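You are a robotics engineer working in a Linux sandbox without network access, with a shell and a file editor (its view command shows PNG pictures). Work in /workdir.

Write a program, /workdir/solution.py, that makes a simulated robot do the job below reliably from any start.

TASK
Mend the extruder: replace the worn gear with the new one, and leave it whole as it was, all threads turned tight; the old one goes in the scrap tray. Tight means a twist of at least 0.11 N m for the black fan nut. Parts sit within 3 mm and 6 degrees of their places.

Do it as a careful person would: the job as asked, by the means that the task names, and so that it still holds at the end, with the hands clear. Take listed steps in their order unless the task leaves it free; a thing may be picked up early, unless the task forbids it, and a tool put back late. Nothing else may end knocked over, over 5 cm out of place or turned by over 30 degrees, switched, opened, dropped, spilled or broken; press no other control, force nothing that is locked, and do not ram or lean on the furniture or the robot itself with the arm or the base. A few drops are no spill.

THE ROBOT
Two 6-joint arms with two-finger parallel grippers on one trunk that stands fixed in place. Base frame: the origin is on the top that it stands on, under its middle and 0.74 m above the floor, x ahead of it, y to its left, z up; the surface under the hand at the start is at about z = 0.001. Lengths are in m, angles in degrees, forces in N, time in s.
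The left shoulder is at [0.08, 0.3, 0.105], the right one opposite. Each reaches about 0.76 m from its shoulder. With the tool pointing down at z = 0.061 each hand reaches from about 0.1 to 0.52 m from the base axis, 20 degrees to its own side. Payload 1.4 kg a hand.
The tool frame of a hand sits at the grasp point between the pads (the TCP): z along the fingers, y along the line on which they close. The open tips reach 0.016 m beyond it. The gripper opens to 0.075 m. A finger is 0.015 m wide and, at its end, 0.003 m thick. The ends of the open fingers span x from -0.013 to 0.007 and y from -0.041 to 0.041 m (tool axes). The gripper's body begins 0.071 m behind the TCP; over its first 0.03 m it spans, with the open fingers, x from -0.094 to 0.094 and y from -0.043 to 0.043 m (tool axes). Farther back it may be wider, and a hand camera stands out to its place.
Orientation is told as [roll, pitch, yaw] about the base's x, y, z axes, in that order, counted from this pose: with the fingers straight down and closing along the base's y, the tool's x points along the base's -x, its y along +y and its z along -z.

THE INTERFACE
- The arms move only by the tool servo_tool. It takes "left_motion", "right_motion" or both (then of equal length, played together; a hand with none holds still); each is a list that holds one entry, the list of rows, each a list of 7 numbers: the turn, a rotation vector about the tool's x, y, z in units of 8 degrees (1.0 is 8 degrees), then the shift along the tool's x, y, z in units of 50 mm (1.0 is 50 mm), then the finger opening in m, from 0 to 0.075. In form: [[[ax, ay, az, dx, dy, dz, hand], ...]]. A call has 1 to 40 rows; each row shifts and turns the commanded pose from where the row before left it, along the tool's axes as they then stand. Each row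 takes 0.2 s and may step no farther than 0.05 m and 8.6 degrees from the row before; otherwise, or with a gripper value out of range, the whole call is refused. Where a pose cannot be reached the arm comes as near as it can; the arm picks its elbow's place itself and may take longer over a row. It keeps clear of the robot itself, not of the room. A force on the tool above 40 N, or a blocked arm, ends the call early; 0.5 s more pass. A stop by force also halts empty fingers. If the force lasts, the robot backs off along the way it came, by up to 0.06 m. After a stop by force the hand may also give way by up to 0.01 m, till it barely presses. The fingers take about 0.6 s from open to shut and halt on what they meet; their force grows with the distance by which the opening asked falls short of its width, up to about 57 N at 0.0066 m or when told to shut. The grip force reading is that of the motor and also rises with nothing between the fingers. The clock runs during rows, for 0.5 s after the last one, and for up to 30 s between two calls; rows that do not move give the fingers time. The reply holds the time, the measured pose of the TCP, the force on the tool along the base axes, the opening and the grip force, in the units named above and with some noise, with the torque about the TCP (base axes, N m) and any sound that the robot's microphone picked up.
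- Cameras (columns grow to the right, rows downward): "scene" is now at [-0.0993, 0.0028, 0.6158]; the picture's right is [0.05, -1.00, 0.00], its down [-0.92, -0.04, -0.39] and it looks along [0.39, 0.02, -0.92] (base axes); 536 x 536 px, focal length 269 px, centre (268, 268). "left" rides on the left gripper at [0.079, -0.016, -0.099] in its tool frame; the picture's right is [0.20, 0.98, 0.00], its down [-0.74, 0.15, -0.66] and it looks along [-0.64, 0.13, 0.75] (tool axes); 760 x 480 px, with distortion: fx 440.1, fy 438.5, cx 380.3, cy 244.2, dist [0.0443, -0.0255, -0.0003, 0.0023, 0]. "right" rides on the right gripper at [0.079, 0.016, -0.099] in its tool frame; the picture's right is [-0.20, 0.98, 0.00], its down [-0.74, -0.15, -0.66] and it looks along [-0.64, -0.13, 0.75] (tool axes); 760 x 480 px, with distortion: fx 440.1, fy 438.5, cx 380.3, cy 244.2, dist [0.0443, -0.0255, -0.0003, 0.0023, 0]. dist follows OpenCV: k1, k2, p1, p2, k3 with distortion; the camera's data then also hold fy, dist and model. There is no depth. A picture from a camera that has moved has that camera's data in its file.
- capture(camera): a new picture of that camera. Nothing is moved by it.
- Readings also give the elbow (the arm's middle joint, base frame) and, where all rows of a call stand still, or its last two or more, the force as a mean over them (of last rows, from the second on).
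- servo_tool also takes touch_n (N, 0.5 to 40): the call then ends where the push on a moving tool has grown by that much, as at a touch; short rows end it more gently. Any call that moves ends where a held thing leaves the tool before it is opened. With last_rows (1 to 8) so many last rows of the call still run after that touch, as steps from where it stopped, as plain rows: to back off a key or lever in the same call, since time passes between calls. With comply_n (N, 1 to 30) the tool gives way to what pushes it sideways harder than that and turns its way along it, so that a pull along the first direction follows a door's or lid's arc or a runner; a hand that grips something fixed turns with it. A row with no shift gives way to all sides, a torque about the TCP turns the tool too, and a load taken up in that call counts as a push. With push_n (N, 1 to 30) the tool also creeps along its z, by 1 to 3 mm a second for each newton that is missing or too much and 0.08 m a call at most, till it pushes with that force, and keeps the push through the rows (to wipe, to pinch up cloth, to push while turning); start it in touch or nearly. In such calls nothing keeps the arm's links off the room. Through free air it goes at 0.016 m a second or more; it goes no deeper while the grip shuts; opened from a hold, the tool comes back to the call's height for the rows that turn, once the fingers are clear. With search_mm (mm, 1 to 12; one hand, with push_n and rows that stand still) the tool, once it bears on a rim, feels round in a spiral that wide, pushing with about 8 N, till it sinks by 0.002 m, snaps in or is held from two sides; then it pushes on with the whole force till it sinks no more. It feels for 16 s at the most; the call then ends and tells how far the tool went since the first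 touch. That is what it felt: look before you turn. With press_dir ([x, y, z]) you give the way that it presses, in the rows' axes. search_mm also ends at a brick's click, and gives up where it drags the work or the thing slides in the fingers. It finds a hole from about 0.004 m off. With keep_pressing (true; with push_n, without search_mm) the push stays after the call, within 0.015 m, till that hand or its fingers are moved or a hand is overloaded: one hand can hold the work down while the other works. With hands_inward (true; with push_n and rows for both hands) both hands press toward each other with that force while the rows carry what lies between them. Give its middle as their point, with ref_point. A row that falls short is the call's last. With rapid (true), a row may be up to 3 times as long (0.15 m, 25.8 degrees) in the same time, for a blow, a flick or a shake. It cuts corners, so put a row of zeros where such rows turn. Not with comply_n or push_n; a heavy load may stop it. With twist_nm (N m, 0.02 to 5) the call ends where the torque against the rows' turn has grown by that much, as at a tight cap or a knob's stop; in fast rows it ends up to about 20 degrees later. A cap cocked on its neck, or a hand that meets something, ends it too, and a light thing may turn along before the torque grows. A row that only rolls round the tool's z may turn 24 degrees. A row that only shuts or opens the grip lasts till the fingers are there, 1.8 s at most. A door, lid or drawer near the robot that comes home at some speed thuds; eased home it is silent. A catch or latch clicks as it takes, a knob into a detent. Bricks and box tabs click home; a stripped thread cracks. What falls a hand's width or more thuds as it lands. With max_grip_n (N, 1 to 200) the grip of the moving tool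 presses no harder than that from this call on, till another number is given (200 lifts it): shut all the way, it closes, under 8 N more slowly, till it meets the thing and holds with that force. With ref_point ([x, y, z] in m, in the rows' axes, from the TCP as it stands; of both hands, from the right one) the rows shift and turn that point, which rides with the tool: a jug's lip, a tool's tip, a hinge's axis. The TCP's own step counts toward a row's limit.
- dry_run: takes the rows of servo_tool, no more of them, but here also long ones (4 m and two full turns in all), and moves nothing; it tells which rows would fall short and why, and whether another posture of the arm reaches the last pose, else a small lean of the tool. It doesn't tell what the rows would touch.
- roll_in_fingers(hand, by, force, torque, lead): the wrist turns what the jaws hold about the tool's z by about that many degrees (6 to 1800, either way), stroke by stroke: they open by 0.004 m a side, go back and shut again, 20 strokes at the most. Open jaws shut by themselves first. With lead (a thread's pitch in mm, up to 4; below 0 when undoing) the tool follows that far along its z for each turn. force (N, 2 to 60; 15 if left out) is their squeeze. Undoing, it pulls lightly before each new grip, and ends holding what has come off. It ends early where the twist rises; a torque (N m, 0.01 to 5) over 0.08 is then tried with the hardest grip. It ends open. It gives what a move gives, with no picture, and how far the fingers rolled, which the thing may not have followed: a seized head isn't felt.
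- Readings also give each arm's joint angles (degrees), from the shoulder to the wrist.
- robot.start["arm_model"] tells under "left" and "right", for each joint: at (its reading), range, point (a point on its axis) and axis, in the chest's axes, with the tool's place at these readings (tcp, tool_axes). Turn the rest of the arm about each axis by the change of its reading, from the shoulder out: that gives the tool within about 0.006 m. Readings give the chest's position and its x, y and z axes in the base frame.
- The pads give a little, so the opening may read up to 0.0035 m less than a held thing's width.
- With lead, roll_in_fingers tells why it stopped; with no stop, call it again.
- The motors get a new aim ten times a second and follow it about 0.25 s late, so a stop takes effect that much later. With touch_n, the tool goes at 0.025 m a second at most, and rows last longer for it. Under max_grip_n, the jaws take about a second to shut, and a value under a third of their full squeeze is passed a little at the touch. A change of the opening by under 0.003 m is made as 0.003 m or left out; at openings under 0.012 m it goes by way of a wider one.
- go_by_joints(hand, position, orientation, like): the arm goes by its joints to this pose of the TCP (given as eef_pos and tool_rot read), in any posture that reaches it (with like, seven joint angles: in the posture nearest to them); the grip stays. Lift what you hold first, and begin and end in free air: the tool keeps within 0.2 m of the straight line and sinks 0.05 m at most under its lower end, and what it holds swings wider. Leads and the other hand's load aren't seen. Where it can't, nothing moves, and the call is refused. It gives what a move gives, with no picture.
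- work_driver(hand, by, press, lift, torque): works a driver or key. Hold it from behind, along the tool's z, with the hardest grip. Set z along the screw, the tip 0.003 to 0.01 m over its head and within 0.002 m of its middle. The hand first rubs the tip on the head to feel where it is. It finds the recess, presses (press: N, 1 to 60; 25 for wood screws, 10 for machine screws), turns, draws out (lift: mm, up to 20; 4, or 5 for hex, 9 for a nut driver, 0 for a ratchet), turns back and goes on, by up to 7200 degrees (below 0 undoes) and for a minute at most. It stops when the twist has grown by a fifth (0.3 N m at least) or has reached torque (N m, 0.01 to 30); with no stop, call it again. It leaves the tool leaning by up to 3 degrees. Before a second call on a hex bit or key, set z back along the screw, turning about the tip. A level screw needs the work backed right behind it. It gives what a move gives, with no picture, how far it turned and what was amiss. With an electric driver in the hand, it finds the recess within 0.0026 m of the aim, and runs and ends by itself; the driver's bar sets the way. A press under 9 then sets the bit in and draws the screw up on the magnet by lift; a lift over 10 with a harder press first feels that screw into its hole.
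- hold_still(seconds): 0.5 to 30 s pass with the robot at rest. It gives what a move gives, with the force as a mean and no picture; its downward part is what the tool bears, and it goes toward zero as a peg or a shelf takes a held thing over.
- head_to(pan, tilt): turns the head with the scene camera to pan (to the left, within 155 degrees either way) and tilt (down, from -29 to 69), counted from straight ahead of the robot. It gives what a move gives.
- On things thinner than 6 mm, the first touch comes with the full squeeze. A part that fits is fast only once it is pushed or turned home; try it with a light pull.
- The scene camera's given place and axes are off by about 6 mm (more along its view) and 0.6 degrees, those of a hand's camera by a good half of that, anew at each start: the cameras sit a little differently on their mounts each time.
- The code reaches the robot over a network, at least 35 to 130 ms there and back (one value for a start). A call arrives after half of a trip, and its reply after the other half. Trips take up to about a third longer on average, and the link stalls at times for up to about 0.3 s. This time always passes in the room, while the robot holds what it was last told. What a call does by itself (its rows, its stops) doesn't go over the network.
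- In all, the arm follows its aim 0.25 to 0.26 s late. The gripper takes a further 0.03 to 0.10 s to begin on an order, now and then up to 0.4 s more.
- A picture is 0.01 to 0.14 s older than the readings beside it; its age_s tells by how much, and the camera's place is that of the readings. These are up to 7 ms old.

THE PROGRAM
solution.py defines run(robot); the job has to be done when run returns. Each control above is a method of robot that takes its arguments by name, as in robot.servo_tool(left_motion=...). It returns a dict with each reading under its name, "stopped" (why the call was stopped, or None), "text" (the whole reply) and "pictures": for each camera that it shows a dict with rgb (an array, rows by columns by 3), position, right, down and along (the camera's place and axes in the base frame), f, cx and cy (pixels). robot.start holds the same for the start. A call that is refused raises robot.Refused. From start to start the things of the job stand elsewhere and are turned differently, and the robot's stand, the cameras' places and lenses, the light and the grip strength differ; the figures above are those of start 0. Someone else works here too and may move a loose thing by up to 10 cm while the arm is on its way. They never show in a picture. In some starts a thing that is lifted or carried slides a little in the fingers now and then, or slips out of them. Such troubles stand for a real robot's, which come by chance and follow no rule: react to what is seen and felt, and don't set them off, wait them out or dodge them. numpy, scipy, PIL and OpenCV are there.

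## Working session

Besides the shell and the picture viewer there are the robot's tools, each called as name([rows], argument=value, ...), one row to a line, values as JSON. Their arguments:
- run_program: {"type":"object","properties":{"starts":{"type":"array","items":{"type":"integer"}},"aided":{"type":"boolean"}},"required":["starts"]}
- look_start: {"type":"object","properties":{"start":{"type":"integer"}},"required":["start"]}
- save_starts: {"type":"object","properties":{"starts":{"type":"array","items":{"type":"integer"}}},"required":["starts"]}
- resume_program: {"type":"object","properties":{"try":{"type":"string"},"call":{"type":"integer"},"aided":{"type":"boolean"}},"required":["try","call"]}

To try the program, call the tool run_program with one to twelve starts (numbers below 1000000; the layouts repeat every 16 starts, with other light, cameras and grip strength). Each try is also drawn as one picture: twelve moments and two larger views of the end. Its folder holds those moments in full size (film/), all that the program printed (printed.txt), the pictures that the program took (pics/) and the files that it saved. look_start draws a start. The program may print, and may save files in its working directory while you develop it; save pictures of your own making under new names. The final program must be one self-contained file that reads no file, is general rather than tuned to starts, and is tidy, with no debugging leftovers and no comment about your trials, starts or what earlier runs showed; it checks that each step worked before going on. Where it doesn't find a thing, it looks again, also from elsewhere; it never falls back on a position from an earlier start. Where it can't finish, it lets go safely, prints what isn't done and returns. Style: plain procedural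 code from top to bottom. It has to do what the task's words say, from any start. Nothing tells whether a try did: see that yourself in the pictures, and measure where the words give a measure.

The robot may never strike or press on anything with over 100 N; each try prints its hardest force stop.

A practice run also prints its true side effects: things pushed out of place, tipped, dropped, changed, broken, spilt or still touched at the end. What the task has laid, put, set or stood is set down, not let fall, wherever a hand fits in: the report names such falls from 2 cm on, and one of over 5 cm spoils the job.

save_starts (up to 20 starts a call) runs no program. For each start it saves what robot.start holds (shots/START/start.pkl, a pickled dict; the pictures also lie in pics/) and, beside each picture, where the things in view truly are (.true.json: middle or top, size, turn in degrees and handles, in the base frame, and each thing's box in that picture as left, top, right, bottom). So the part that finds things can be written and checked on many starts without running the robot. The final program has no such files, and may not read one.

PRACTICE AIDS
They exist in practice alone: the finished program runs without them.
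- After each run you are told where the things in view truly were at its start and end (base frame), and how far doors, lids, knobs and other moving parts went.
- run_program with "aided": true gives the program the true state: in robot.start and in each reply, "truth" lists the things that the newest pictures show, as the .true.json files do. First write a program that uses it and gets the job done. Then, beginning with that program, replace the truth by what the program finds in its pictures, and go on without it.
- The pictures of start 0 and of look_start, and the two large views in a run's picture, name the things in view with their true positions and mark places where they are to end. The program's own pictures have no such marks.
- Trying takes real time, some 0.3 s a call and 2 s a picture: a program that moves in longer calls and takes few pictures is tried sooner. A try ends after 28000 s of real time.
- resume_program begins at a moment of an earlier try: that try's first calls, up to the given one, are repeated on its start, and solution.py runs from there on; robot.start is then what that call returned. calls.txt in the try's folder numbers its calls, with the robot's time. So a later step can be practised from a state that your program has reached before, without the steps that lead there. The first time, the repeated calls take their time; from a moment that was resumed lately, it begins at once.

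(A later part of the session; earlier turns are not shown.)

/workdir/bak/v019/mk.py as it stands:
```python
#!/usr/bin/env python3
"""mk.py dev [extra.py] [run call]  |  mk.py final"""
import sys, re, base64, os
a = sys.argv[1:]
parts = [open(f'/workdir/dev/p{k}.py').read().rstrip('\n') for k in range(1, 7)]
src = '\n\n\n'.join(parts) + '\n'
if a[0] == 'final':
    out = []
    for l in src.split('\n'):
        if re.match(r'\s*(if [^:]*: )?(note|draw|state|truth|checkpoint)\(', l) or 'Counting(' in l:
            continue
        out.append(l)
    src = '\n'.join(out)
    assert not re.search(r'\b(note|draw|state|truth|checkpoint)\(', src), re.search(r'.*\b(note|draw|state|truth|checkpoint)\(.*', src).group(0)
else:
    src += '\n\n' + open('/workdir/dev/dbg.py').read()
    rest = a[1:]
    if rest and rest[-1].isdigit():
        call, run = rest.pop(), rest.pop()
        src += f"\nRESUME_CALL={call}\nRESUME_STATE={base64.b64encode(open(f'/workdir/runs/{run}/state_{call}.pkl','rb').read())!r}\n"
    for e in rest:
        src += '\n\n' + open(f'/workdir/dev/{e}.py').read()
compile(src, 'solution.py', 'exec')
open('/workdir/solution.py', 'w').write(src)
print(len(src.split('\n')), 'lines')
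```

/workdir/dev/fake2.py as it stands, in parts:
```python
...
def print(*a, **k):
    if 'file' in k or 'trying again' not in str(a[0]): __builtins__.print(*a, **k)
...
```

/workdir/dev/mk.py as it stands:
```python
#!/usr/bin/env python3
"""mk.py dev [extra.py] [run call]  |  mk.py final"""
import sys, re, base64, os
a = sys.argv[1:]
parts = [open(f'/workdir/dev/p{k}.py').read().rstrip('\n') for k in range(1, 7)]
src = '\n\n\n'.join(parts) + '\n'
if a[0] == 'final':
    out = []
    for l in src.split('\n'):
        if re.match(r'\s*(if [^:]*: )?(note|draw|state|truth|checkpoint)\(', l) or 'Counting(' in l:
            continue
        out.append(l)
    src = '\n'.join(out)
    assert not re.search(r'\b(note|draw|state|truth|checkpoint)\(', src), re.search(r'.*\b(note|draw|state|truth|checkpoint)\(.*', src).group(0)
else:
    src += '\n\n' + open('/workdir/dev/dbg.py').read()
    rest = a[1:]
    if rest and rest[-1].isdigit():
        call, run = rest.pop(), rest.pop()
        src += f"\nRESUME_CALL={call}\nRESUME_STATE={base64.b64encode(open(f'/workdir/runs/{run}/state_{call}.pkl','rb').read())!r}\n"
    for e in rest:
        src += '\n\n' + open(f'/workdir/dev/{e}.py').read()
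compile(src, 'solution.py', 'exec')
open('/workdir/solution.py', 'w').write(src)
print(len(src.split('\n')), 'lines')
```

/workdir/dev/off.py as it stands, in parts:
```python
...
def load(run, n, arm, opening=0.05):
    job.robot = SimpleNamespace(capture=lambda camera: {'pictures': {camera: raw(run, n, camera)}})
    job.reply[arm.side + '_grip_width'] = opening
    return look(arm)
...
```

run_program(starts=[152,153,154,155,156,157,158,159,160,161], aided=true)

```text
start 152: the program ran to its end; ended at 2186 s after 1232 calls; force stops 0; side effects: none; picture: runs/024_start152/film.png
truly, at the start (base frame, m): new gear middle [0.17, 0.049, 0.009], turned -6.0 degrees; extruder cover middle [0.255, 0.067, 0.082], turned -90.0 degrees; heat sink middle [0.255, 0.068, 0.091], turned -90.0 degrees; cooling fan middle [0.255, 0.068, 0.102], turned -90.0 degrees; fan guard middle [0.255, 0.068, 0.11], turned -90.0 degrees; black fan nut middle [0.271, 0.051, 0.119], turned -90.0 degrees; black fan nut middle [0.239, 0.084, 0.119], turned -90.0 degrees; scrap tray top [0.236, -0.111, 0.006], turned 172.0 degrees; stepper driver middle [0.38, -0.292, 0.014], turned -90.0 degrees; stepper driver middle [0.38, -0.237, 0.014], turned -90.0 degrees; stepper driver middle [0.32, -0.292, 0.014], turned -90.0 degrees; stepper driver middle [0.32, -0.237, 0.014], turned -90.0 degrees; plug-in relay middle [0.255, -0.293, 0.017], turned -90.0 degrees; plug-in relay middle [0.255, -0.238, 0.017], turned -90.0 degrees; leaflet middle [0.569, -0.452, 0.133], turned -90.0 degrees; leaflet middle [0.551, 0.07, 0.133], turned -93.0 degrees
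truly, at the end (base frame, m): extruder cover middle [0.255, 0.067, 0.082], turned -90.0 degrees; heat sink middle [0.255, 0.067, 0.091], turned -90.0 degrees; cooling fan middle [0.255, 0.067, 0.102], turned -90.0 degrees; fan guard middle [0.256, 0.067, 0.11], turned -90.0 degrees; black fan nut middle [0.271, 0.052, 0.119], turned -71.0 degrees; black fan nut middle [0.239, 0.084, 0.119], turned -79.0 degrees; worn gear middle [0.242, -0.122, 0.013], turned -3.0 degrees; scrap tray top [0.238, -0.114, 0.006], turned 172.0 degrees; terminal block middle [0.285, -0.627, 0.018], turned -90.0 degrees; terminal block middle [0.337, -0.627, 0.018], turned -90.0 degrees; yellow fuse middle [0.23, -0.628, 0.017], turned -90.0 degrees; terminal block middle [0.389, -0.627, 0.018], turned -90.0 degrees; red fuse middle [0.185, -0.628, 0.017], turned -90.0 degrees; folded teal t-shirt middle [0.165, 0.609, 0.031], turned -89.0 degrees; folded teal t-shirt middle [0.168, 0.613, 0.01], turned -91.0 degrees; display module middle [0.17, -0.467, 0.01], turned -90.0 degrees
the near nut slipped out of the fingers; trying again
the fan slipped out of the fingers; trying again
the bearing slipped out of the fingers; trying again
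the far nut slipped out of the fingers; trying again
the far nut is not where it was; trying again
The far nut is turned to 0.19 N m.
the near nut looks different each time; trying again
the near nut lies otherwise than it seemed; trying again
the near nut is not where it was; trying again
The near nut is turned to 0.22 N m.
The extruder is mended.

start 153: the program ran to its end; ended at 1694 s after 923 calls; force stops 0; side effects: none; picture: runs/024_start153/film.png
truly, at the start (base frame, m): new gear middle [0.192, -0.142, 0.009], turned 132.0 degrees; heat sink middle [0.305, -0.032, 0.091], turned -90.0 degrees; cooling fan middle [0.305, -0.032, 0.102], turned -90.0 degrees; fan guard middle [0.305, -0.032, 0.11], turned -90.0 degrees; black fan nut middle [0.321, -0.049, 0.119], turned -90.0 degrees; black fan nut middle [0.289, -0.016, 0.119], turned -90.0 degrees; scrap tray top [0.293, -0.233, 0.006], turned 121.0 degrees; stepper driver middle [0.37, -0.337, 0.014], turned -90.0 degrees; stepper driver middle [0.43, -0.337, 0.014], turned -90.0 degrees; plug-in relay middle [0.305, -0.338, 0.017], turned -90.0 degrees; stepper driver middle [0.37, -0.392, 0.014], turned -90.0 degrees; stepper driver middle [0.43, -0.392, 0.014], turned -90.0 degrees; plug-in relay middle [0.305, -0.393, 0.017], turned -90.0 degrees; scrap tray middle [0.293, -0.233, 0.013], turned 121.0 degrees; processor module middle [0.22, -0.477, 0.009], turned -90.0 degrees; leaflet middle [0.595, -0.082, 0.133], turned -90.0 degrees
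truly, at the end (base frame, m): extruder cover middle [0.305, -0.033, 0.082], turned -90.0 degrees; cooling fan middle [0.305, -0.033, 0.102], turned -90.0 degrees; fan guard middle [0.304, -0.032, 0.11], turned -90.0 degrees; black fan nut middle [0.321, -0.049, 0.119], turned 98.0 degrees; black fan nut middle [0.289, -0.017, 0.119], turned -32.0 degrees; worn gear middle [0.291, -0.23, 0.013], turned -4.0 degrees; scrap tray top [0.293, -0.233, 0.006], turned 121.0 degrees; display module middle [0.22, -0.567, 0.01], turned -90.0 degrees; folded teal t-shirt middle [0.215, 0.509, 0.031], turned -89.0 degrees; processor module middle [0.22, -0.477, 0.009], turned -90.0 degrees; menu knob middle [0.22, -0.642, 0.01], turned -90.0 degrees; folded teal t-shirt middle [0.218, 0.513, 0.01], turned -91.0 degrees; yellow fuse middle [0.28, -0.728, 0.017], turned -90.0 degrees; plug-in relay middle [0.305, -0.393, 0.017], turned -90.0 degrees; red fuse middle [0.235, -0.728, 0.017], turned -90.0 degrees; stepper driver middle [0.37, -0.392, 0.014], turned -90.0 degrees
the far nut slipped out of the fingers; trying again
the fan slipped out of the fingers; trying again
the heat sink slipped out of the fingers; trying again
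the new gear slipped out of the fingers; trying again
the bearing slipped out of the fingers; trying again
The far nut is turned to 0.23 N m.
The near nut is turned to 0.22 N m.
The extruder is mended.

start 154: the program ran to its end; ended at 2300 s after 1169 calls; force stops 0; side effects: none; picture: runs/024_start154/film.png
truly, at the start (base frame, m): new gear middle [0.155, 0.067, 0.007], turned 49.0 degrees; extruder cover middle [0.305, 0.067, 0.082], turned -90.0 degrees; heat sink middle [0.305, 0.068, 0.091], turned -90.0 degrees; cooling fan middle [0.305, 0.068, 0.102], turned -90.0 degrees; fan guard middle [0.305, 0.068, 0.11], turned -90.0 degrees; black fan nut middle [0.321, 0.051, 0.119], turned -90.0 degrees; black fan nut middle [0.289, 0.084, 0.119], turned -90.0 degrees; scrap tray top [0.259, -0.09, 0.006], turned -98.0 degrees; stepper driver middle [0.37, -0.292, 0.014], turned -90.0 degrees; stepper driver middle [0.43, -0.292, 0.014], turned -90.0 degrees; stepper driver middle [0.37, -0.237, 0.014], turned -90.0 degrees; stepper driver middle [0.43, -0.237, 0.014], turned -90.0 degrees; plug-in relay middle [0.305, -0.293, 0.017], turned -90.0 degrees; plug-in relay middle [0.305, -0.238, 0.017], turned -90.0 degrees; processor module middle [0.22, -0.377, 0.009], turned -90.0 degrees; leaflet middle [0.619, -0.452, 0.133], turned -90.0 degrees
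truly, at the end (base frame, m): extruder cover middle [0.305, 0.067, 0.082], turned 0.0 degrees; heat sink middle [0.305, 0.067, 0.091], turned -90.0 degrees; cooling fan middle [0.305, 0.067, 0.102], turned 0.0 degrees; fan guard middle [0.305, 0.067, 0.11], turned -90.0 degrees; black fan nut middle [0.321, 0.052, 0.119], turned -35.0 degrees; black fan nut middle [0.289, 0.084, 0.119], turned -41.0 degrees; worn gear middle [0.262, -0.095, 0.013], turned -98.0 degrees; scrap tray top [0.257, -0.091, 0.006], turned -98.0 degrees; folded teal t-shirt middle [0.215, 0.609, 0.031], turned -89.0 degrees; folded teal t-shirt middle [0.218, 0.613, 0.01], turned -91.0 degrees; yellow fuse middle [0.28, -0.628, 0.017], turned -90.0 degrees; menu knob middle [0.22, -0.542, 0.01], turned -90.0 degrees; red fuse middle [0.235, -0.628, 0.017], turned -90.0 degrees; terminal block middle [0.335, -0.627, 0.018], turned -90.0 degrees; display module middle [0.22, -0.467, 0.01], turned -90.0 degrees; terminal block middle [0.387, -0.627, 0.018], turned -90.0 degrees
the fan slipped out of the fingers; trying again
the bearing slipped out of the fingers; trying again
the bearing is not where it was; trying again
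the fingers did not get round the bearing; trying again
the fingers did not get round the bearing; trying again
the cover slipped out of the fingers; trying again
the heat sink slipped out of the fingers; trying again
the heat sink is not where it was; trying again
the heat sink is not where it was; trying again
The far nut is turned to 0.20 N m.
The near nut is turned to 0.21 N m.
The extruder is mended.

start 155: the program ran to its end; ended at 1606 s after 918 calls; force stops 0; side effects: none; picture: runs/024_start155/film.png
truly, at the start (base frame, m): new gear middle [0.105, -0.027, 0.007], turned 4.0 degrees; extruder cover middle [0.305, 0.067, 0.082], turned -90.0 degrees; heat sink middle [0.305, 0.068, 0.091], turned -90.0 degrees; cooling fan middle [0.305, 0.068, 0.102], turned -90.0 degrees; fan guard middle [0.305, 0.068, 0.11], turned -90.0 degrees; black fan nut middle [0.321, 0.051, 0.119], turned -90.0 degrees; black fan nut middle [0.289, 0.084, 0.119], turned -90.0 degrees; scrap tray top [0.355, -0.123, 0.006], turned 14.0 degrees; stepper driver middle [0.37, -0.292, 0.014], turned -90.0 degrees; stepper driver middle [0.43, -0.292, 0.014], turned -90.0 degrees; stepper driver middle [0.37, -0.237, 0.014], turned -90.0 degrees; stepper driver middle [0.43, -0.237, 0.014], turned -90.0 degrees; plug-in relay middle [0.305, -0.293, 0.017], turned -90.0 degrees; plug-in relay middle [0.305, -0.238, 0.017], turned -90.0 degrees; scrap tray middle [0.355, -0.123, 0.013], turned 14.0 degrees; processor module middle [0.22, -0.377, 0.009], turned -90.0 degrees
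truly, at the end (base frame, m): extruder cover middle [0.305, 0.068, 0.082], turned -90.0 degrees; heat sink middle [0.305, 0.067, 0.091], turned -90.0 degrees; cooling fan middle [0.304, 0.068, 0.102], turned -90.0 degrees; fan guard middle [0.305, 0.068, 0.11], turned -90.0 degrees; black fan nut middle [0.321, 0.051, 0.119], turned -27.0 degrees; black fan nut middle [0.289, 0.083, 0.119], turned -19.0 degrees; worn gear middle [0.342, -0.135, 0.013], turned -93.0 degrees; scrap tray top [0.355, -0.124, 0.006], turned 14.0 degrees; yellow fuse middle [0.28, -0.628, 0.017], turned -90.0 degrees; red fuse middle [0.235, -0.628, 0.017], turned -90.0 degrees; folded teal t-shirt middle [0.215, 0.609, 0.031], turned -89.0 degrees; terminal block middle [0.335, -0.627, 0.018], turned -90.0 degrees; display module middle [0.22, -0.467, 0.01], turned -90.0 degrees; folded teal t-shirt middle [0.218, 0.613, 0.01], turned -91.0 degrees; terminal block middle [0.387, -0.627, 0.018], turned -90.0 degrees; terminal block middle [0.439, -0.627, 0.018], turned -90.0 degrees
the fan guard slipped out of the fingers; trying again
the heat sink slipped out of the fingers; trying again
the fan is not where it was; trying again
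The far nut is turned to 0.21 N m.
The near nut is turned to 0.26 N m.
The extruder is mended.

start 156: the program ran to its end; ended at 2157 s after 1212 calls; force stops 0; side effects: none; picture: runs/024_start156/film.png
truly, at the start (base frame, m): new gear middle [0.292, -0.079, 0.009], turned 85.0 degrees; extruder cover middle [0.305, 0.017, 0.082], turned -90.0 degrees; heat sink middle [0.305, 0.018, 0.091], turned -90.0 degrees; cooling fan middle [0.305, 0.018, 0.102], turned -90.0 degrees; fan guard middle [0.305, 0.018, 0.11], turned -90.0 degrees; black fan nut middle [0.321, 0.001, 0.119], turned -90.0 degrees; black fan nut middle [0.289, 0.034, 0.119], turned -90.0 degrees; scrap tray top [0.145, -0.097, 0.005], turned 56.0 degrees; stepper driver middle [0.37, -0.287, 0.014], turned -90.0 degrees; stepper driver middle [0.43, -0.287, 0.014], turned -90.0 degrees; stepper driver middle [0.37, -0.342, 0.014], turned -90.0 degrees; stepper driver middle [0.43, -0.342, 0.014], turned -90.0 degrees; plug-in relay middle [0.305, -0.288, 0.017], turned -90.0 degrees; plug-in relay middle [0.305, -0.343, 0.017], turned -90.0 degrees; leaflet middle [0.619, -0.502, 0.133], turned -90.0 degrees; display module middle [0.22, -0.517, 0.01], turned -90.0 degrees
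truly, at the end (base frame, m): extruder cover middle [0.305, 0.018, 0.082], turned -90.0 degrees; heat sink middle [0.305, 0.018, 0.091], turned -90.0 degrees; cooling fan middle [0.305, 0.018, 0.102], turned -90.0 degrees; fan guard middle [0.305, 0.018, 0.11], turned -91.0 degrees; black fan nut middle [0.321, 0.001, 0.119], turned -27.0 degrees; black fan nut middle [0.289, 0.033, 0.119], turned 26.0 degrees; worn gear middle [0.144, -0.102, 0.012], turned -139.0 degrees; scrap tray top [0.145, -0.097, 0.005], turned 56.0 degrees; folded teal t-shirt middle [0.215, 0.559, 0.031], turned -89.0 degrees; display module middle [0.22, -0.517, 0.01], turned -90.0 degrees; menu knob middle [0.22, -0.592, 0.01], turned -90.0 degrees; folded teal t-shirt middle [0.218, 0.563, 0.01], turned -91.0 degrees; yellow fuse middle [0.28, -0.678, 0.017], turned -90.0 degrees; terminal block middle [0.335, -0.677, 0.018], turned -90.0 degrees; red fuse middle [0.235, -0.678, 0.017], turned -90.0 degrees; processor module middle [0.22, -0.427, 0.009], turned -90.0 degrees
the near nut slipped out of the fingers; trying again
the bearing slipped out of the fingers; trying again
the bearing slipped out of the fingers; trying again
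the fingers did not get round the bearing; trying again
the cover slipped out of the fingers; trying again
the fan slipped out of the fingers; trying again
the fan is not where it was; trying again
The far nut is turned to 0.19 N m.
the near nut slipped out of the fingers; trying again
The near nut is turned to 0.23 N m.
The extruder is mended.

start 157: the program ran to its end; ended at 2322 s after 1207 calls; force stops 0; side effects: none; picture: runs/024_start157/film.png
truly, at the start (base frame, m): new gear middle [0.261, -0.084, 0.009], turned 114.0 degrees; extruder cover middle [0.305, 0.067, 0.082], turned -90.0 degrees; heat sink middle [0.305, 0.068, 0.091], turned -90.0 degrees; cooling fan middle [0.305, 0.068, 0.102], turned -90.0 degrees; fan guard middle [0.305, 0.068, 0.11], turned -90.0 degrees; black fan nut middle [0.321, 0.051, 0.119], turned -90.0 degrees; black fan nut middle [0.289, 0.084, 0.119], turned -90.0 degrees; scrap tray top [0.396, 0.02, 0.006], turned 81.0 degrees; stepper driver middle [0.37, -0.292, 0.014], turned -90.0 degrees; stepper driver middle [0.43, -0.292, 0.014], turned -90.0 degrees; stepper driver middle [0.37, -0.237, 0.014], turned -90.0 degrees; stepper driver middle [0.43, -0.237, 0.014], turned -90.0 degrees; plug-in relay middle [0.305, -0.293, 0.017], turned -90.0 degrees; plug-in relay middle [0.305, -0.238, 0.017], turned -90.0 degrees; processor module middle [0.22, -0.377, 0.009], turned -90.0 degrees; leaflet middle [0.619, -0.452, 0.133], turned -90.0 degrees
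truly, at the end (base frame, m): extruder cover middle [0.304, 0.068, 0.082], turned -90.0 degrees; heat sink middle [0.305, 0.068, 0.091], turned -90.0 degrees; cooling fan middle [0.305, 0.068, 0.102], turned -90.0 degrees; fan guard middle [0.306, 0.068, 0.11], turned -90.0 degrees; black fan nut middle [0.321, 0.051, 0.119], turned -18.0 degrees; black fan nut middle [0.289, 0.083, 0.119], turned -33.0 degrees; worn gear middle [0.404, 0.017, 0.013], turned 3.0 degrees; scrap tray top [0.397, 0.019, 0.006], turned 81.0 degrees; yellow fuse middle [0.28, -0.628, 0.017], turned -90.0 degrees; red fuse middle [0.235, -0.628, 0.017], turned -90.0 degrees; folded teal t-shirt middle [0.215, 0.609, 0.031], turned -89.0 degrees; terminal block middle [0.335, -0.627, 0.018], turned -90.0 degrees; folded teal t-shirt middle [0.218, 0.613, 0.01], turned -91.0 degrees; display module middle [0.22, -0.467, 0.01], turned -90.0 degrees; terminal block middle [0.387, -0.627, 0.018], turned -90.0 degrees; terminal block middle [0.439, -0.627, 0.018], turned -90.0 degrees
the far nut slipped out of the fingers; trying again
the bearing slipped out of the fingers; trying again
the new gear slipped out of the fingers; trying again
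the cover slipped out of the fingers; trying again
the fingers did not get round the far nut; trying again
the fingers cannot get at the far nut; trying again
the fingers did not get round the far nut; trying again
the fingers cannot get at the far nut; trying again
the fingers missed the far nut; trying again
the far nut is not where it was; trying again
the fingers cannot get at the far nut; trying again
the fingers cannot get at the far nut; trying again
The far nut is turned to 0.21 N m.
The near nut is turned to 0.22 N m.
The extruder is mended.

start 158: the program ran to its end; ended at 2064 s after 1145 calls; force stops 0; side effects: none; picture: runs/024_start158/film.png
truly, at the start (base frame, m): new gear middle [0.451, 0.111, 0.009], turned 78.0 degrees; extruder cover middle [0.305, 0.067, 0.082], turned -90.0 degrees; heat sink middle [0.305, 0.068, 0.091], turned -90.0 degrees; cooling fan middle [0.305, 0.068, 0.102], turned -90.0 degrees; fan guard middle [0.305, 0.068, 0.11], turned -90.0 degrees; black fan nut middle [0.321, 0.051, 0.119], turned -90.0 degrees; black fan nut middle [0.289, 0.084, 0.119], turned -90.0 degrees; scrap tray top [0.291, -0.081, 0.006], turned 135.0 degrees; stepper driver middle [0.37, -0.292, 0.014], turned -90.0 degrees; stepper driver middle [0.43, -0.292, 0.014], turned -90.0 degrees; stepper driver middle [0.37, -0.237, 0.014], turned -90.0 degrees; stepper driver middle [0.43, -0.237, 0.014], turned -90.0 degrees; plug-in relay middle [0.305, -0.293, 0.017], turned -90.0 degrees; plug-in relay middle [0.305, -0.238, 0.017], turned -90.0 degrees; processor module middle [0.22, -0.377, 0.009], turned -90.0 degrees; leaflet middle [0.619, -0.452, 0.133], turned -90.0 degrees
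truly, at the end (base frame, m): extruder cover middle [0.305, 0.067, 0.082], turned -90.0 degrees; heat sink middle [0.305, 0.068, 0.091], turned -90.0 degrees; cooling fan middle [0.305, 0.067, 0.102], turned -179.0 degrees; fan guard middle [0.305, 0.067, 0.11], turned -90.0 degrees; black fan nut middle [0.321, 0.052, 0.119], turned -49.0 degrees; black fan nut middle [0.289, 0.084, 0.119], turned -41.0 degrees; worn gear middle [0.298, -0.087, 0.013], turned -43.0 degrees; scrap tray top [0.291, -0.081, 0.006], turned 135.0 degrees; folded teal t-shirt middle [0.215, 0.609, 0.031], turned -89.0 degrees; yellow fuse middle [0.28, -0.628, 0.017], turned -90.0 degrees; menu knob middle [0.22, -0.542, 0.01], turned -90.0 degrees; red fuse middle [0.235, -0.628, 0.017], turned -90.0 degrees; terminal block middle [0.335, -0.627, 0.018], turned -90.0 degrees; folded teal t-shirt middle [0.218, 0.613, 0.01], turned -91.0 degrees; display module middle [0.22, -0.467, 0.01], turned -90.0 degrees; terminal block middle [0.387, -0.627, 0.018], turned -90.0 degrees
the far nut slipped out of the fingers; trying again
the fan slipped out of the fingers; trying again
the heat sink slipped out of the fingers; trying again
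the bearing slipped out of the fingers; trying again
the new gear slipped out of the fingers; trying again
the fingers cannot get at the new gear; trying again
the fingers cannot get at the new gear; trying again
the far nut is not where it was; trying again
the fingers cannot get at the new gear; trying again
the fingers cannot get at the new gear; trying again
the fingers cannot get at the new gear; trying again
The far nut is turned to 0.19 N m.
The near nut is turned to 0.20 N m.
The extruder is mended.

start 159: the program ran to its end; ended at 2054 s after 1087 calls; force stops 0; side effects: none; picture: runs/024_start159/film.png
truly, at the start (base frame, m): new gear middle [0.119, -0.039, 0.007], turned 115.0 degrees; extruder cover middle [0.305, 0.117, 0.082], turned -90.0 degrees; heat sink middle [0.305, 0.118, 0.091], turned -90.0 degrees; cooling fan middle [0.305, 0.118, 0.102], turned -90.0 degrees; fan guard middle [0.305, 0.118, 0.11], turned -90.0 degrees; black fan nut middle [0.321, 0.101, 0.119], turned -90.0 degrees; black fan nut middle [0.289, 0.134, 0.119], turned -90.0 degrees; scrap tray top [0.31, -0.048, 0.006], turned 70.0 degrees; stepper driver middle [0.37, -0.242, 0.014], turned -90.0 degrees; stepper driver middle [0.43, -0.242, 0.014], turned -90.0 degrees; plug-in relay middle [0.305, -0.243, 0.017], turned -90.0 degrees; stepper driver middle [0.37, -0.187, 0.014], turned -90.0 degrees; stepper driver middle [0.43, -0.187, 0.014], turned -90.0 degrees; plug-in relay middle [0.305, -0.188, 0.017], turned -90.0 degrees; processor module middle [0.22, -0.327, 0.009], turned -90.0 degrees; leaflet middle [0.619, -0.402, 0.133], turned -90.0 degrees
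truly, at the end (base frame, m): extruder cover middle [0.305, 0.117, 0.082], turned -90.0 degrees; heat sink middle [0.305, 0.118, 0.091], turned -90.0 degrees; cooling fan middle [0.304, 0.118, 0.102], turned -90.0 degrees; fan guard middle [0.305, 0.118, 0.11], turned -90.0 degrees; black fan nut middle [0.321, 0.101, 0.119], turned -25.0 degrees; black fan nut middle [0.289, 0.134, 0.119], turned 74.0 degrees; worn gear middle [0.313, -0.053, 0.013], turned -88.0 degrees; scrap tray top [0.31, -0.048, 0.006], turned 70.0 degrees; yellow fuse middle [0.28, -0.578, 0.017], turned -90.0 degrees; red fuse middle [0.235, -0.578, 0.017], turned -90.0 degrees; terminal block middle [0.335, -0.577, 0.018], turned -90.0 degrees; folded teal t-shirt middle [0.215, 0.659, 0.031], turned -89.0 degrees; terminal block middle [0.387, -0.577, 0.018], turned -90.0 degrees; folded teal t-shirt middle [0.218, 0.663, 0.01], turned -91.0 degrees; display module middle [0.22, -0.417, 0.01], turned -90.0 degrees; terminal block middle [0.439, -0.577, 0.018], turned -90.0 degrees
the bearing slipped out of the fingers; trying again
the new gear slipped out of the fingers; trying again
the fingers did not get round the new gear; trying again
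the fingers did not get round the new gear; trying again
the fingers did not get round the new gear; trying again
the fingers cannot get at the new gear; trying again
the cover slipped out of the fingers; trying again
The far nut is turned to 0.23 N m.
The near nut is turned to 0.20 N m.
The extruder is mended.

start 160: the program ran to its end; ended at 1524 s after 838 calls; force stops 0; side effects: none; picture: runs/024_start160/film.png
truly, at the start (base frame, m): new gear middle [0.196, -0.163, 0.009], turned 155.0 degrees; extruder cover middle [0.255, 0.017, 0.082], turned -90.0 degrees; heat sink middle [0.255, 0.018, 0.091], turned -90.0 degrees; cooling fan middle [0.255, 0.018, 0.102], turned -90.0 degrees; fan guard middle [0.255, 0.018, 0.11], turned -90.0 degrees; black fan nut middle [0.271, 0.001, 0.119], turned -90.0 degrees; black fan nut middle [0.239, 0.034, 0.119], turned -90.0 degrees; scrap tray top [0.345, 0.084, 0.006], turned -65.0 degrees; stepper driver middle [0.38, -0.287, 0.014], turned -90.0 degrees; stepper driver middle [0.38, -0.342, 0.014], turned -90.0 degrees; stepper driver middle [0.32, -0.287, 0.014], turned -90.0 degrees; stepper driver middle [0.32, -0.342, 0.014], turned -90.0 degrees; plug-in relay middle [0.255, -0.288, 0.017], turned -90.0 degrees; plug-in relay middle [0.255, -0.343, 0.017], turned -90.0 degrees; scrap tray middle [0.345, 0.084, 0.013], turned -65.0 degrees; leaflet middle [0.569, -0.502, 0.133], turned -90.0 degrees
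truly, at the end (base frame, m): extruder cover middle [0.254, 0.018, 0.082], turned -90.0 degrees; heat sink middle [0.255, 0.018, 0.091], turned -90.0 degrees; cooling fan middle [0.255, 0.018, 0.102], turned -90.0 degrees; fan guard middle [0.254, 0.018, 0.11], turned -90.0 degrees; black fan nut middle [0.271, 0.001, 0.119], turned -29.0 degrees; black fan nut middle [0.239, 0.033, 0.119], turned -29.0 degrees; worn gear middle [0.35, 0.082, 0.013], turned -68.0 degrees; scrap tray top [0.345, 0.084, 0.006], turned -65.0 degrees; folded teal t-shirt middle [0.165, 0.559, 0.031], turned -89.0 degrees; folded teal t-shirt middle [0.168, 0.563, 0.01], turned -91.0 degrees; terminal block middle [0.285, -0.677, 0.018], turned -90.0 degrees; menu knob middle [0.17, -0.592, 0.01], turned -90.0 degrees; yellow fuse middle [0.23, -0.678, 0.017], turned -90.0 degrees; terminal block middle [0.337, -0.677, 0.018], turned -90.0 degrees; red fuse middle [0.185, -0.678, 0.017], turned -90.0 degrees; terminal block middle [0.389, -0.677, 0.018], turned -90.0 degrees
the far nut slipped out of the fingers; trying again
The far nut is turned to 0.20 N m.
The near nut is turned to 0.21 N m.
The extruder is mended.

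start 161: the program ran to its end; ended at 1589 s after 872 calls; force stops 0; side effects: none; picture: runs/024_start161/film.png
truly, at the start (base frame, m): new gear middle [0.177, 0.092, 0.008], turned 1.0 degrees; extruder cover middle [0.305, 0.067, 0.082], turned -90.0 degrees; heat sink middle [0.305, 0.068, 0.091], turned -90.0 degrees; cooling fan middle [0.305, 0.068, 0.102], turned -90.0 degrees; fan guard middle [0.305, 0.068, 0.11], turned -90.0 degrees; black fan nut middle [0.321, 0.051, 0.119], turned -90.0 degrees; black fan nut middle [0.289, 0.084, 0.119], turned -90.0 degrees; scrap tray top [0.206, -0.101, 0.006], turned -64.0 degrees; stepper driver middle [0.37, -0.292, 0.014], turned -90.0 degrees; stepper driver middle [0.43, -0.292, 0.014], turned -90.0 degrees; stepper driver middle [0.37, -0.237, 0.014], turned -90.0 degrees; stepper driver middle [0.43, -0.237, 0.014], turned -90.0 degrees; plug-in relay middle [0.305, -0.293, 0.017], turned -90.0 degrees; plug-in relay middle [0.305, -0.238, 0.017], turned -90.0 degrees; processor module middle [0.22, -0.377, 0.009], turned -90.0 degrees; leaflet middle [0.619, -0.452, 0.133], turned -90.0 degrees
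truly, at the end (base frame, m): extruder cover middle [0.305, 0.068, 0.082], turned -90.0 degrees; heat sink middle [0.305, 0.068, 0.091], turned -90.0 degrees; cooling fan middle [0.305, 0.068, 0.102], turned -90.0 degrees; fan guard middle [0.305, 0.068, 0.11], turned -90.0 degrees; black fan nut middle [0.321, 0.052, 0.119], turned -27.0 degrees; black fan nut middle [0.289, 0.084, 0.119], turned -116.0 degrees; worn gear middle [0.206, -0.095, 0.013], turned 153.0 degrees; scrap tray top [0.206, -0.101, 0.006], turned -64.0 degrees; folded teal t-shirt middle [0.215, 0.609, 0.031], turned -89.0 degrees; yellow fuse middle [0.28, -0.628, 0.017], turned -90.0 degrees; folded teal t-shirt middle [0.218, 0.613, 0.01], turned -91.0 degrees; red fuse middle [0.235, -0.628, 0.017], turned -90.0 degrees; terminal block middle [0.335, -0.627, 0.018], turned -90.0 degrees; display module middle [0.22, -0.467, 0.01], turned -90.0 degrees; terminal block middle [0.387, -0.627, 0.018], turned -90.0 degrees; terminal block middle [0.439, -0.627, 0.018], turned -90.0 degrees
the near nut slipped out of the fingers; trying again
the far nut slipped out of the fingers; trying again
the fan guard slipped out of the fingers; trying again
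the fan slipped out of the fingers; trying again
The far nut is turned to 0.20 N m.
The near nut is turned to 0.20 N m.
The extruder is mended.
```

```bash
cd /workdir; sed -n 1,130p dev/p3.py; ls runs/024_start160/ | grep spot | head -40
```

```text
# ---------------------------------------------------------------- the parts
# A part's own frame has its origin in the middle of its foot.

def holes(z, radius, colour, corners=((1, 1), (-1, -1), (1, -1), (-1, 1))):
    return np.vstack([arc((0.016 * x, 0.016 * y, z), radius, 8, -colour) for x, y in corners])


def guard_face(z):
    quarter = [arc(UP * z, r * MM, n, YELLOW, a, b) for r, n, a, b in
               ((3.8, 2, 65, 25), (5.95, 3, 22, 68), (10.25, 5, 78, 12), (12.45, 6, 10, 80), (16.7, 7, 82, 8))]
    for near, far in ((7 * MM, 9 * MM), (13.3 * MM, 15.5 * MM)):
        quarter += [line((near, -1.1 * MM, z), (far, -1.1 * MM, z), 2, YELLOW),
                    line((far, 1.1 * MM, z), (near, 1.1 * MM, z), 2, YELLOW)]
    quarters = [moved(upright((0, 0, 0), 90 * k), np.vstack(quarter)) for k in range(4)]
    return np.vstack(quarters + [holes(z, 2.3 * MM, YELLOW), box(0.0205, 0.0205, z, 10, YELLOW)])


def fan_face(z):
    return np.vstack([box(0.0205, 0.0205, z, 12), holes(z, 2.5 * MM, ANY), arc(UP * z, 17.4 * MM, 20),
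                      arc(UP * z, 7.57 * MM, 32, LIGHT)])


def fan_back(z):
    return np.vstack([box(0.0205, 0.0205, z, 12), holes(z, 2.5 * MM, ANY), arc(UP * z, 17.4 * MM, 28)])


def sink_face(z):
    fins = []
    for y in np.array([-19.95, -10.38, -6.92, -3.46, 0, 3.46, 6.92, 10.38, 19.95]) * MM:
        fins += [line((-0.018, y - 0.76 * MM, z), (0.018, y - 0.76 * MM, z), 5, LIGHT),
                 line((0.018, y + 0.76 * MM, z), (-0.018, y + 0.76 * MM, z), 5, LIGHT),
                 line((0.0205, y - 0.3 * MM, z), (0.0205, y + 0.3 * MM, z), 3, LIGHT),
                 line((-0.0205, y + 0.3 * MM, z), (-0.0205, y - 0.3 * MM, z), 3, LIGHT)]
    return np.vstack(fins)


def sink_back(z):
    return np.vstack([box(0.0206, 0.0206, z, 14), holes(z, 2.7 * MM, ANY)])


def cover_face(z):
    return np.vstack([box(0.021, 0.021, z, 14, RED), holes(z, 2.55 * MM, ANY), arc(UP * z, 3.17 * MM, 10)])


def bearing_face(z):
    return np.vstack([arc(UP * z, 7.96 * MM, 20), arc(UP * z, 6.55 * MM, 24, BLUE), arc(UP * z, 4.2 * MM, 16, -BLUE)])


def gear_face(z):
    return np.vstack([arc(UP * z, 8.65 * MM, 36), arc(UP * z, 2.8 * MM, 14, -LIGHT)])


def nut_face(z):
    return np.vstack([arc(UP * z, 8.3 * MM, 32), arc(UP * z, 2.2 * MM, 12, -LIGHT)])


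def nut_back(z):
    return np.vstack([arc(UP * (z - COLLAR[1]), 8.3 * MM, 32), arc(UP * z, 2.2 * MM, 12, -LIGHT)])


def make_part(name, face, half, height, seat, bite, back=None):
    """bite is how far under its top a part is held; one without a back of its own may lie either way up."""
    part = SimpleNamespace(name=name, half=half * MM, height=height * MM, bite=bite * MM, seat=pose(seat))
    part.kind = face.__name__.replace("_face", "")
    part.face, part.back, part.reversible = face(part.height), (back or face)(part.height), back is None
    part.middle, part.flip = UP * part.height / 2, pose(UP * part.height, (np.pi, 0, 0))
    part.round = part.half < 0.015
    part.period = 180 if part.kind == "sink" else 90
    part.opening = 2 * part.half + (0.014 if not part.round else 0.009 if part.kind == "nut" else 0.006)
    part.mouth, part.clear = (SHAFT_TOP, 0.102) if part.kind in ("gear", "bearing") else (STUD_TOP, HOVER)
    part.place, part.pose = "seat", job.extruder @ part.seat
    part.tight, part.sure, part.fell, part.cleared, part.seen = False, False, False, False, True
    return part


def make_parts():
    """The new gear, and then the extruder's parts from the bottom up."""
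    parts = [make_part("new gear", gear_face, 8.65, 14, (0, 0, 0.055), 6),
             make_part("worn gear", gear_face, 8.65, 14, (0, 0, 0.055), 4),
             make_part("bearing", bearing_face, 8, 8, (0, 0, 0.069), 5),
             make_part("cover", cover_face, 21, 8, (0, 0, 0.078), 6),
             make_part("heat sink", sink_face, 20.6, 11, (0, 0, 0.086), 8, sink_back),
             make_part("fan", fan_face, 20.5, 10, (0, 0, 0.097), 7, fan_back),
             make_part("fan guard", guard_face, 20.5, 6, (0, 0, 0.107), 3.5),
             make_part("far nut", nut_face, 8.35, 12, (*STUDS[0], 0.113), 8, nut_back),
             make_part("near nut", nut_face, 8.35, 12, (*STUDS[1], 0.113), 8, nut_back)]
    parts[0].seen, parts[0].place, parts[0].pose = False, "lost", job.extruder @ pose((-0.1, 0, FLOOR))
    return parts


def solid_of(part, at=(0, 0, 0)):
    return (at[0], at[1], at[2], at[2] + part.height, *[part.half] * (1 if part.round else 2))


def corners_of(part, P):
    ring = arc((0, 0, 0), part.half, 12) if part.round else box(part.half, part.half, 0, 4, inset=-0.3 * part.half)
    ring = np.clip(ring[:, :3], -part.half, part.half)
    return apply(P, np.r_[ring, ring + UP * part.height])


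def level_of(part, P):
    return corners_of(part, P)[:, 2].min()


def footing(part, P):
    """The point under a part's middle, at the level of its lowest corner."""
    return np.r_[apply(P, part.middle)[:2], level_of(part, P)]


def stood(part, P, point):
    """A pose turned like P, with its footing at point."""
    return shifted(P, point - footing(part, P))


def lean_of(P):
    """How far a part leans from the nearest way of lying flat: upright, on its side or upside down."""
    return wrapped(tilt_of(P), 90)


def flattened(P, about):
    axis = np.cross(P[:3, 2], UP)
    return turned(P, axis / (np.linalg.norm(axis) + 1e-12) * lean_of(P) * DEG, about)


def rests(part, point):
    """Sets of poses in which a fallen part may lie at a point: flat, on its side, or propped up by something."""
    tips = (0, 90, 35, 62) if part.round else (0, 90, 12, 24)
    for tip in sorted({*tips, *(() if part.reversible else 180 - np.array(tips))} - {145}):
        flat, pace = tip % 180 == 0, 15 if part.round else 7.5
        yaws = np.arange(0, 1 if part.round else part.period, pace) if flat else np.arange(0, 360, pace)
fit_0129_011_spot.jpg
fit_0239_015_spot.jpg
fit_0262_023_spot.jpg
fit_0285_031_spot.jpg
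fit_0308_039_spot.jpg
fit_0327_044_spot.jpg
fit_0358_053_spot.jpg
fit_0383_059_spot.jpg
fit_0387_060_spot.jpg
fit_0393_061_spot.jpg
fit_0415_069_spot.jpg
fit_0419_070_spot.jpg
fit_0451_080_spot.jpg
fit_0456_081_spot.jpg
fit_0475_087_spot.jpg
fit_0481_088_spot.jpg
fit_0499_094_spot.jpg
fit_0505_095_spot.jpg
fit_0523_101_spot.jpg
fit_0527_102_spot.jpg
fit_0547_108_spot.jpg
fit_0552_109_spot.jpg
fit_0566_112_spot.jpg
fit_0569_113_spot.jpg
fit_0575_114_spot.jpg
fit_0710_124_spot.jpg
fit_0714_125_spot.jpg
```

```bash
cd /workdir; python3 - <<'EOF'
import cv2, numpy as np
fs=['fit_0262_023_spot.jpg','fit_0285_031_spot.jpg','fit_0308_039_spot.jpg','fit_0327_044_spot.jpg','fit_0475_087_spot.jpg','fit_0523_101_spot.jpg']
ims=[cv2.imread('runs/024_start160/'+f) for f in fs]
print([i.shape for i in ims])
ims=[cv2.resize(i,(560,560)) for i in ims]
cv2.imwrite('pics/m.png',np.vstack([np.hstack(ims[:3]),np.hstack(ims[3:])]))
EOF
python3 - <<'EOF'
import json,glob
d=json.load(open(glob.glob('/workdir/shots/0/pics/*scene*.true.json')[0]))
for t in (d if isinstance(d,list) else d.get('things',d)):
    if any(k in t['name'] for k in ('fan','cover','sink','gear')): print(t)
EOF
```

```text
[(640, 640, 3), (640, 640, 3), (640, 640, 3), (640, 640, 3), (640, 640, 3), (640, 640, 3)]
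{'name': 'new gear', 'centre': [0.196, -0.163, 0.009], 'size': [0.017, 0.017, 0.014], 'yaw': 155.0, 'tilt': 0, 'foot_top_z': [0.002, 0.016], 'box': [336, 254, 345, 263]}
{'name': 'extruder cover', 'centre': [0.255, 0.017, 0.082], 'size': [0.042, 0.042, 0.008], 'yaw': -90.0, 'tilt': 0, 'foot_top_z': [0.078, 0.086], 'box': [261, 223, 279, 228]}
{'name': 'heat sink', 'centre': [0.255, 0.018, 0.091], 'size': [0.041, 0.041, 0.011], 'yaw': -90.0, 'tilt': 0, 'foot_top_z': [0.086, 0.097], 'box': [261, 210, 279, 226]}
{'name': 'cooling fan', 'centre': [0.255, 0.018, 0.102], 'size': [0.041, 0.041, 0.01], 'yaw': -90.0, 'tilt': 0, 'foot_top_z': [0.097, 0.107], 'box': [261, 208, 279, 223]}
{'name': 'fan guard', 'centre': [0.255, 0.018, 0.11], 'size': [0.041, 0.041, 0.006], 'yaw': -90.0, 'tilt': 0, 'foot_top_z': [0.107, 0.113], 'box': [260, 204, 279, 221]}
{'name': 'black fan nut', 'centre': [0.271, 0.001, 0.119], 'size': [0.017, 0.017, 0.012], 'yaw': -90.0, 'tilt': 0, 'foot_top_z': [0.113, 0.125], 'box': [274, 200, 281, 208]}
{'name': 'black fan nut', 'centre': [0.239, 0.034, 0.119], 'size': [0.017, 0.017, 0.012], 'yaw': -90.0, 'tilt': 0, 'foot_top_z': [0.113, 0.125], 'box': [259, 211, 266, 220]}
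```

View /workdir/pics/m.png

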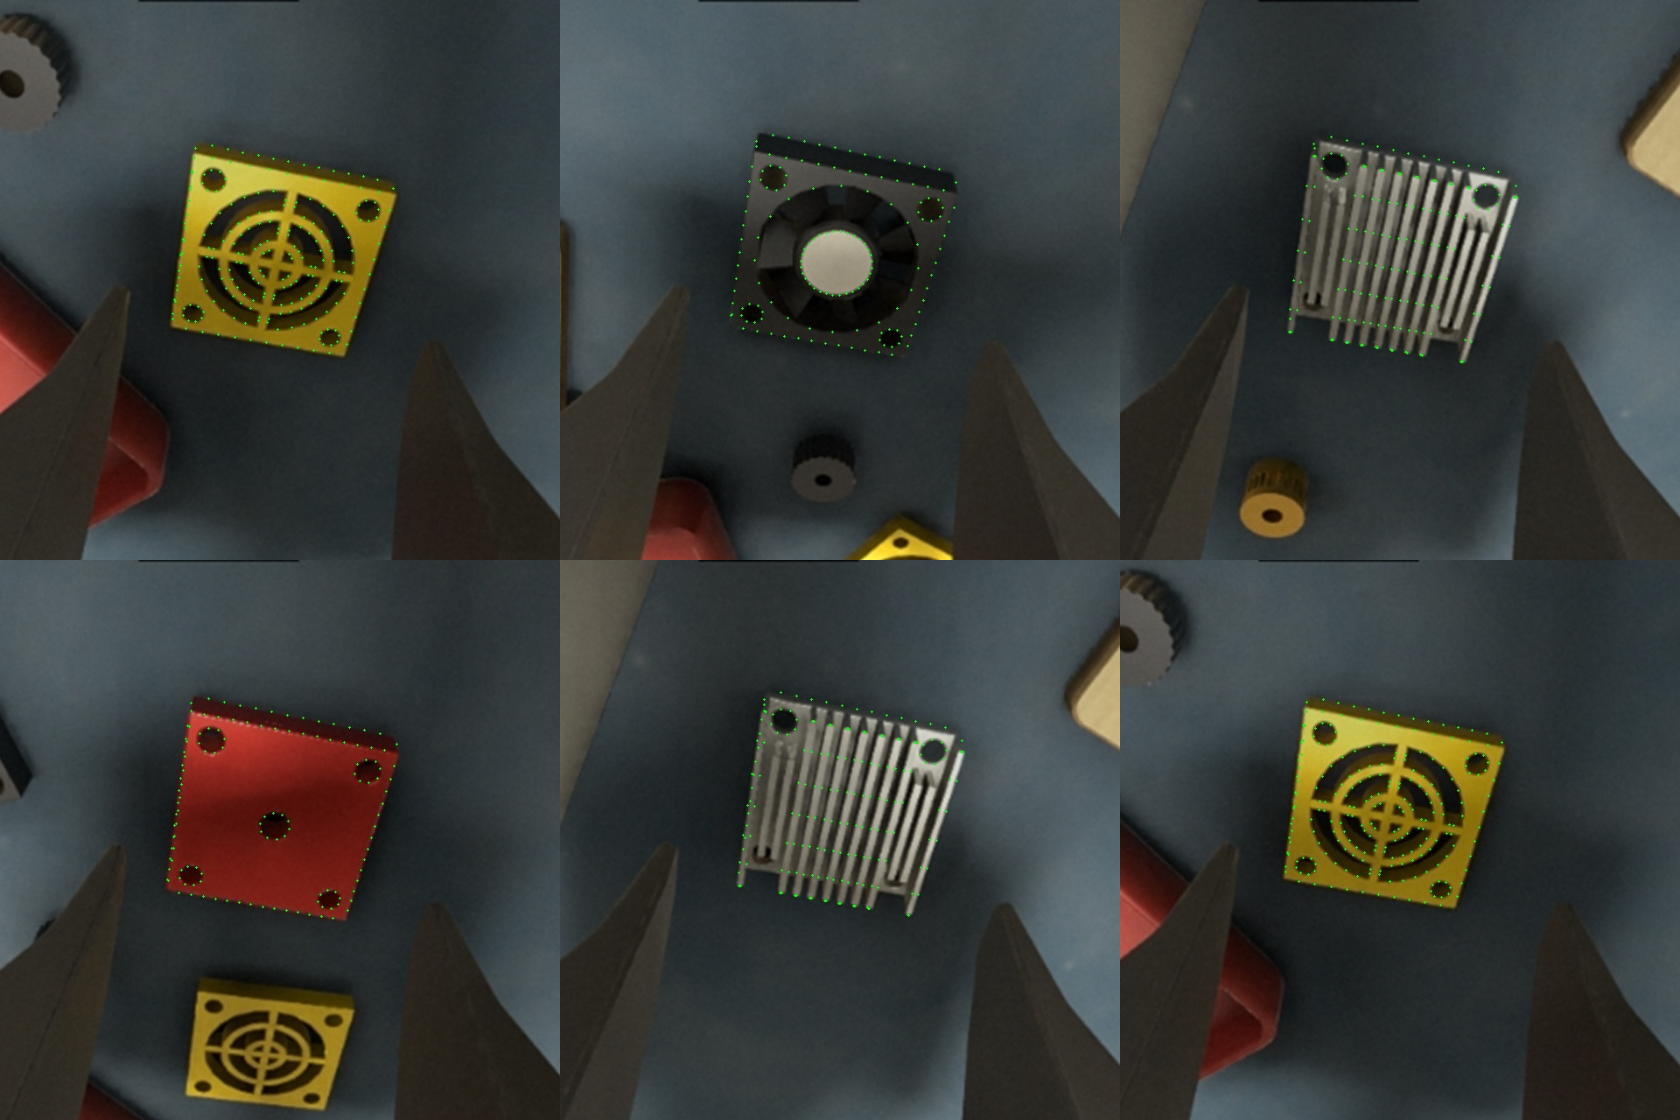

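```bash
cd /workdir; python3 dev/mk.py final; cp solution.py bak/v020/solution_final.py; awk 'length>124' solution.py; python3 -m pyflakes solution.py 2>&1 | head; python3 - <<'EOF'
import ast,re
src=open('/workdir/solution.py').read()
t=ast.parse(src)
names=[]
for n in t.body:
    if isinstance(n,ast.FunctionDef): names.append(n.name)
    elif isinstance(n,ast.Assign):
        for x in n.targets:
            names+= [y.id for y in ast.walk(x) if isinstance(y,ast.Name)]
    elif isinstance(n,(ast.Import,ast.ImportFrom)): names+=[a.asname or a.name for a in n.names]
print('unused:',[n for n in names if len(re.findall(r'\b'+n+r'\b',src))<2])
print('dups:',{n for n in names if names.count(n)>1})
for f in [n for n in ast.walk(t) if isinstance(n,ast.FunctionDef)]:
    st={y.id for y in ast.walk(f) if isinstance(y,ast.Name) and isinstance(y.ctx,ast.Store)}|{a.arg for a in f.args.args}
    ld={y.id for y in ast.walk(f) if isinstance(y,ast.Name) and isinstance(y.ctx,ast.Load)}
    u=st-ld-{'_'}
    if u: print(f.name,u)
EOF
grep -n -i "open(\|truth\|DBG\|debug\|trial\|start [0-9]\|run 0\|imwrite\|pickle" solution.py; grep -n "#" solution.py | cut -c1-160 | head -70; head -40 solution.py
```

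```text
2038 lines
python3.13: No module named pyflakes
unused: ['run']
dups: set()
22:# The extruder in its own frame, whose origin lies under the motor shaft at table level.
32:# The table with or without a mat on it, and the scrap tray's half length, half width and rim.
37:# The hand keeps this far from the robot's mast and arm bases, and goes no farther behind the extruder.
40:# The grip in N, the twist to tighten to in N m (well over the 0.11 asked for), and angles in degrees.
47:# The hand in the tool frame: fingertips, wrist, camera, and a shut finger's outer front edge and inner back edge.
53:# Colour steps across an edge (inside minus outside); ANY takes every kind of step.
68:# ---------------------------------------------------------------- poses
138:# ---------------------------------------------------------------- arms
271:# ---------------------------------------------------------------- pictures
341:# ---------------------------------------------------------------- edge models
342:# An edge model has a row for each point: place, direction (the inside lies to its left, seen from
343:# above) and colour step. A solid is (x, y, foot, top, radius) or (x, y, foot, top, half x, half y).
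529:# ---------------------------------------------------------------- the parts
530:# A part's own frame has its origin in the middle of its foot.
728:# ---------------------------------------------------------------- the extruder
769:# ---------------------------------------------------------------- room to move
876:# ---------------------------------------------------------------- motion
1005:# ---------------------------------------------------------------- the lie of the land
1067:# ---------------------------------------------------------------- the arm's errors
1164:# ---------------------------------------------------------------- finding parts
1408:# ---------------------------------------------------------------- taking hold
1711:# ---------------------------------------------------------------- the nuts
1783:# ---------------------------------------------------------------- putting down
1947:# ---------------------------------------------------------------- the job
"""Mend the extruder: strip it, scrap the worn gear, fit the new one and build it up again.

The nearer arm does the work, a part at a time; the other one fetches what has strayed out of its reach.
An arm first measures its own errors against the extruder, and looks again before every grasp and after
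every release. Lengths are in metres, and poses are 4 x 4 matrices. A "read" pose is what the motors
report, every other pose is a true one.
"""
from itertools import islice
from types import SimpleNamespace

import cv2
import numpy as np
from scipy import fft
from scipy.optimize import least_squares
from scipy.spatial.transform import Rotation

MM = 0.001
DEG = np.pi / 180
UP = np.array([0.0, 0.0, 1.0])
OPEN = 0.075

# The extruder in its own frame, whose origin lies under the motor shaft at table level.
STUDS = np.array([[0.016, -0.016], [-0.016, 0.016]])
STUD_TOP = 0.125
SHAFT_TOP = 0.082
BOARD = (0.040, 0.060, 0.0108)
MOTOR = (0.028, 0.028)
PITCH = 0.7 * MM
COLLAR = (5.1 * MM, 3 * MM)
HOVER = 0.132

# The table with or without a mat on it, and the scrap tray's half length, half width and rim.
FLOOR = 0.001
TRAY = (0.054, 0.042, 0.023)
TRAY_FLOOR = 0.006

# The hand keeps this far from the robot's mast and arm bases, and goes no farther behind the extruder.
MAST, ARM_BASE, LEAFLET = 0.05, 0.072, 0.21

# The grip in N, the twist to tighten to in N m (well over the 0.11 asked for), and angles in degrees.
```

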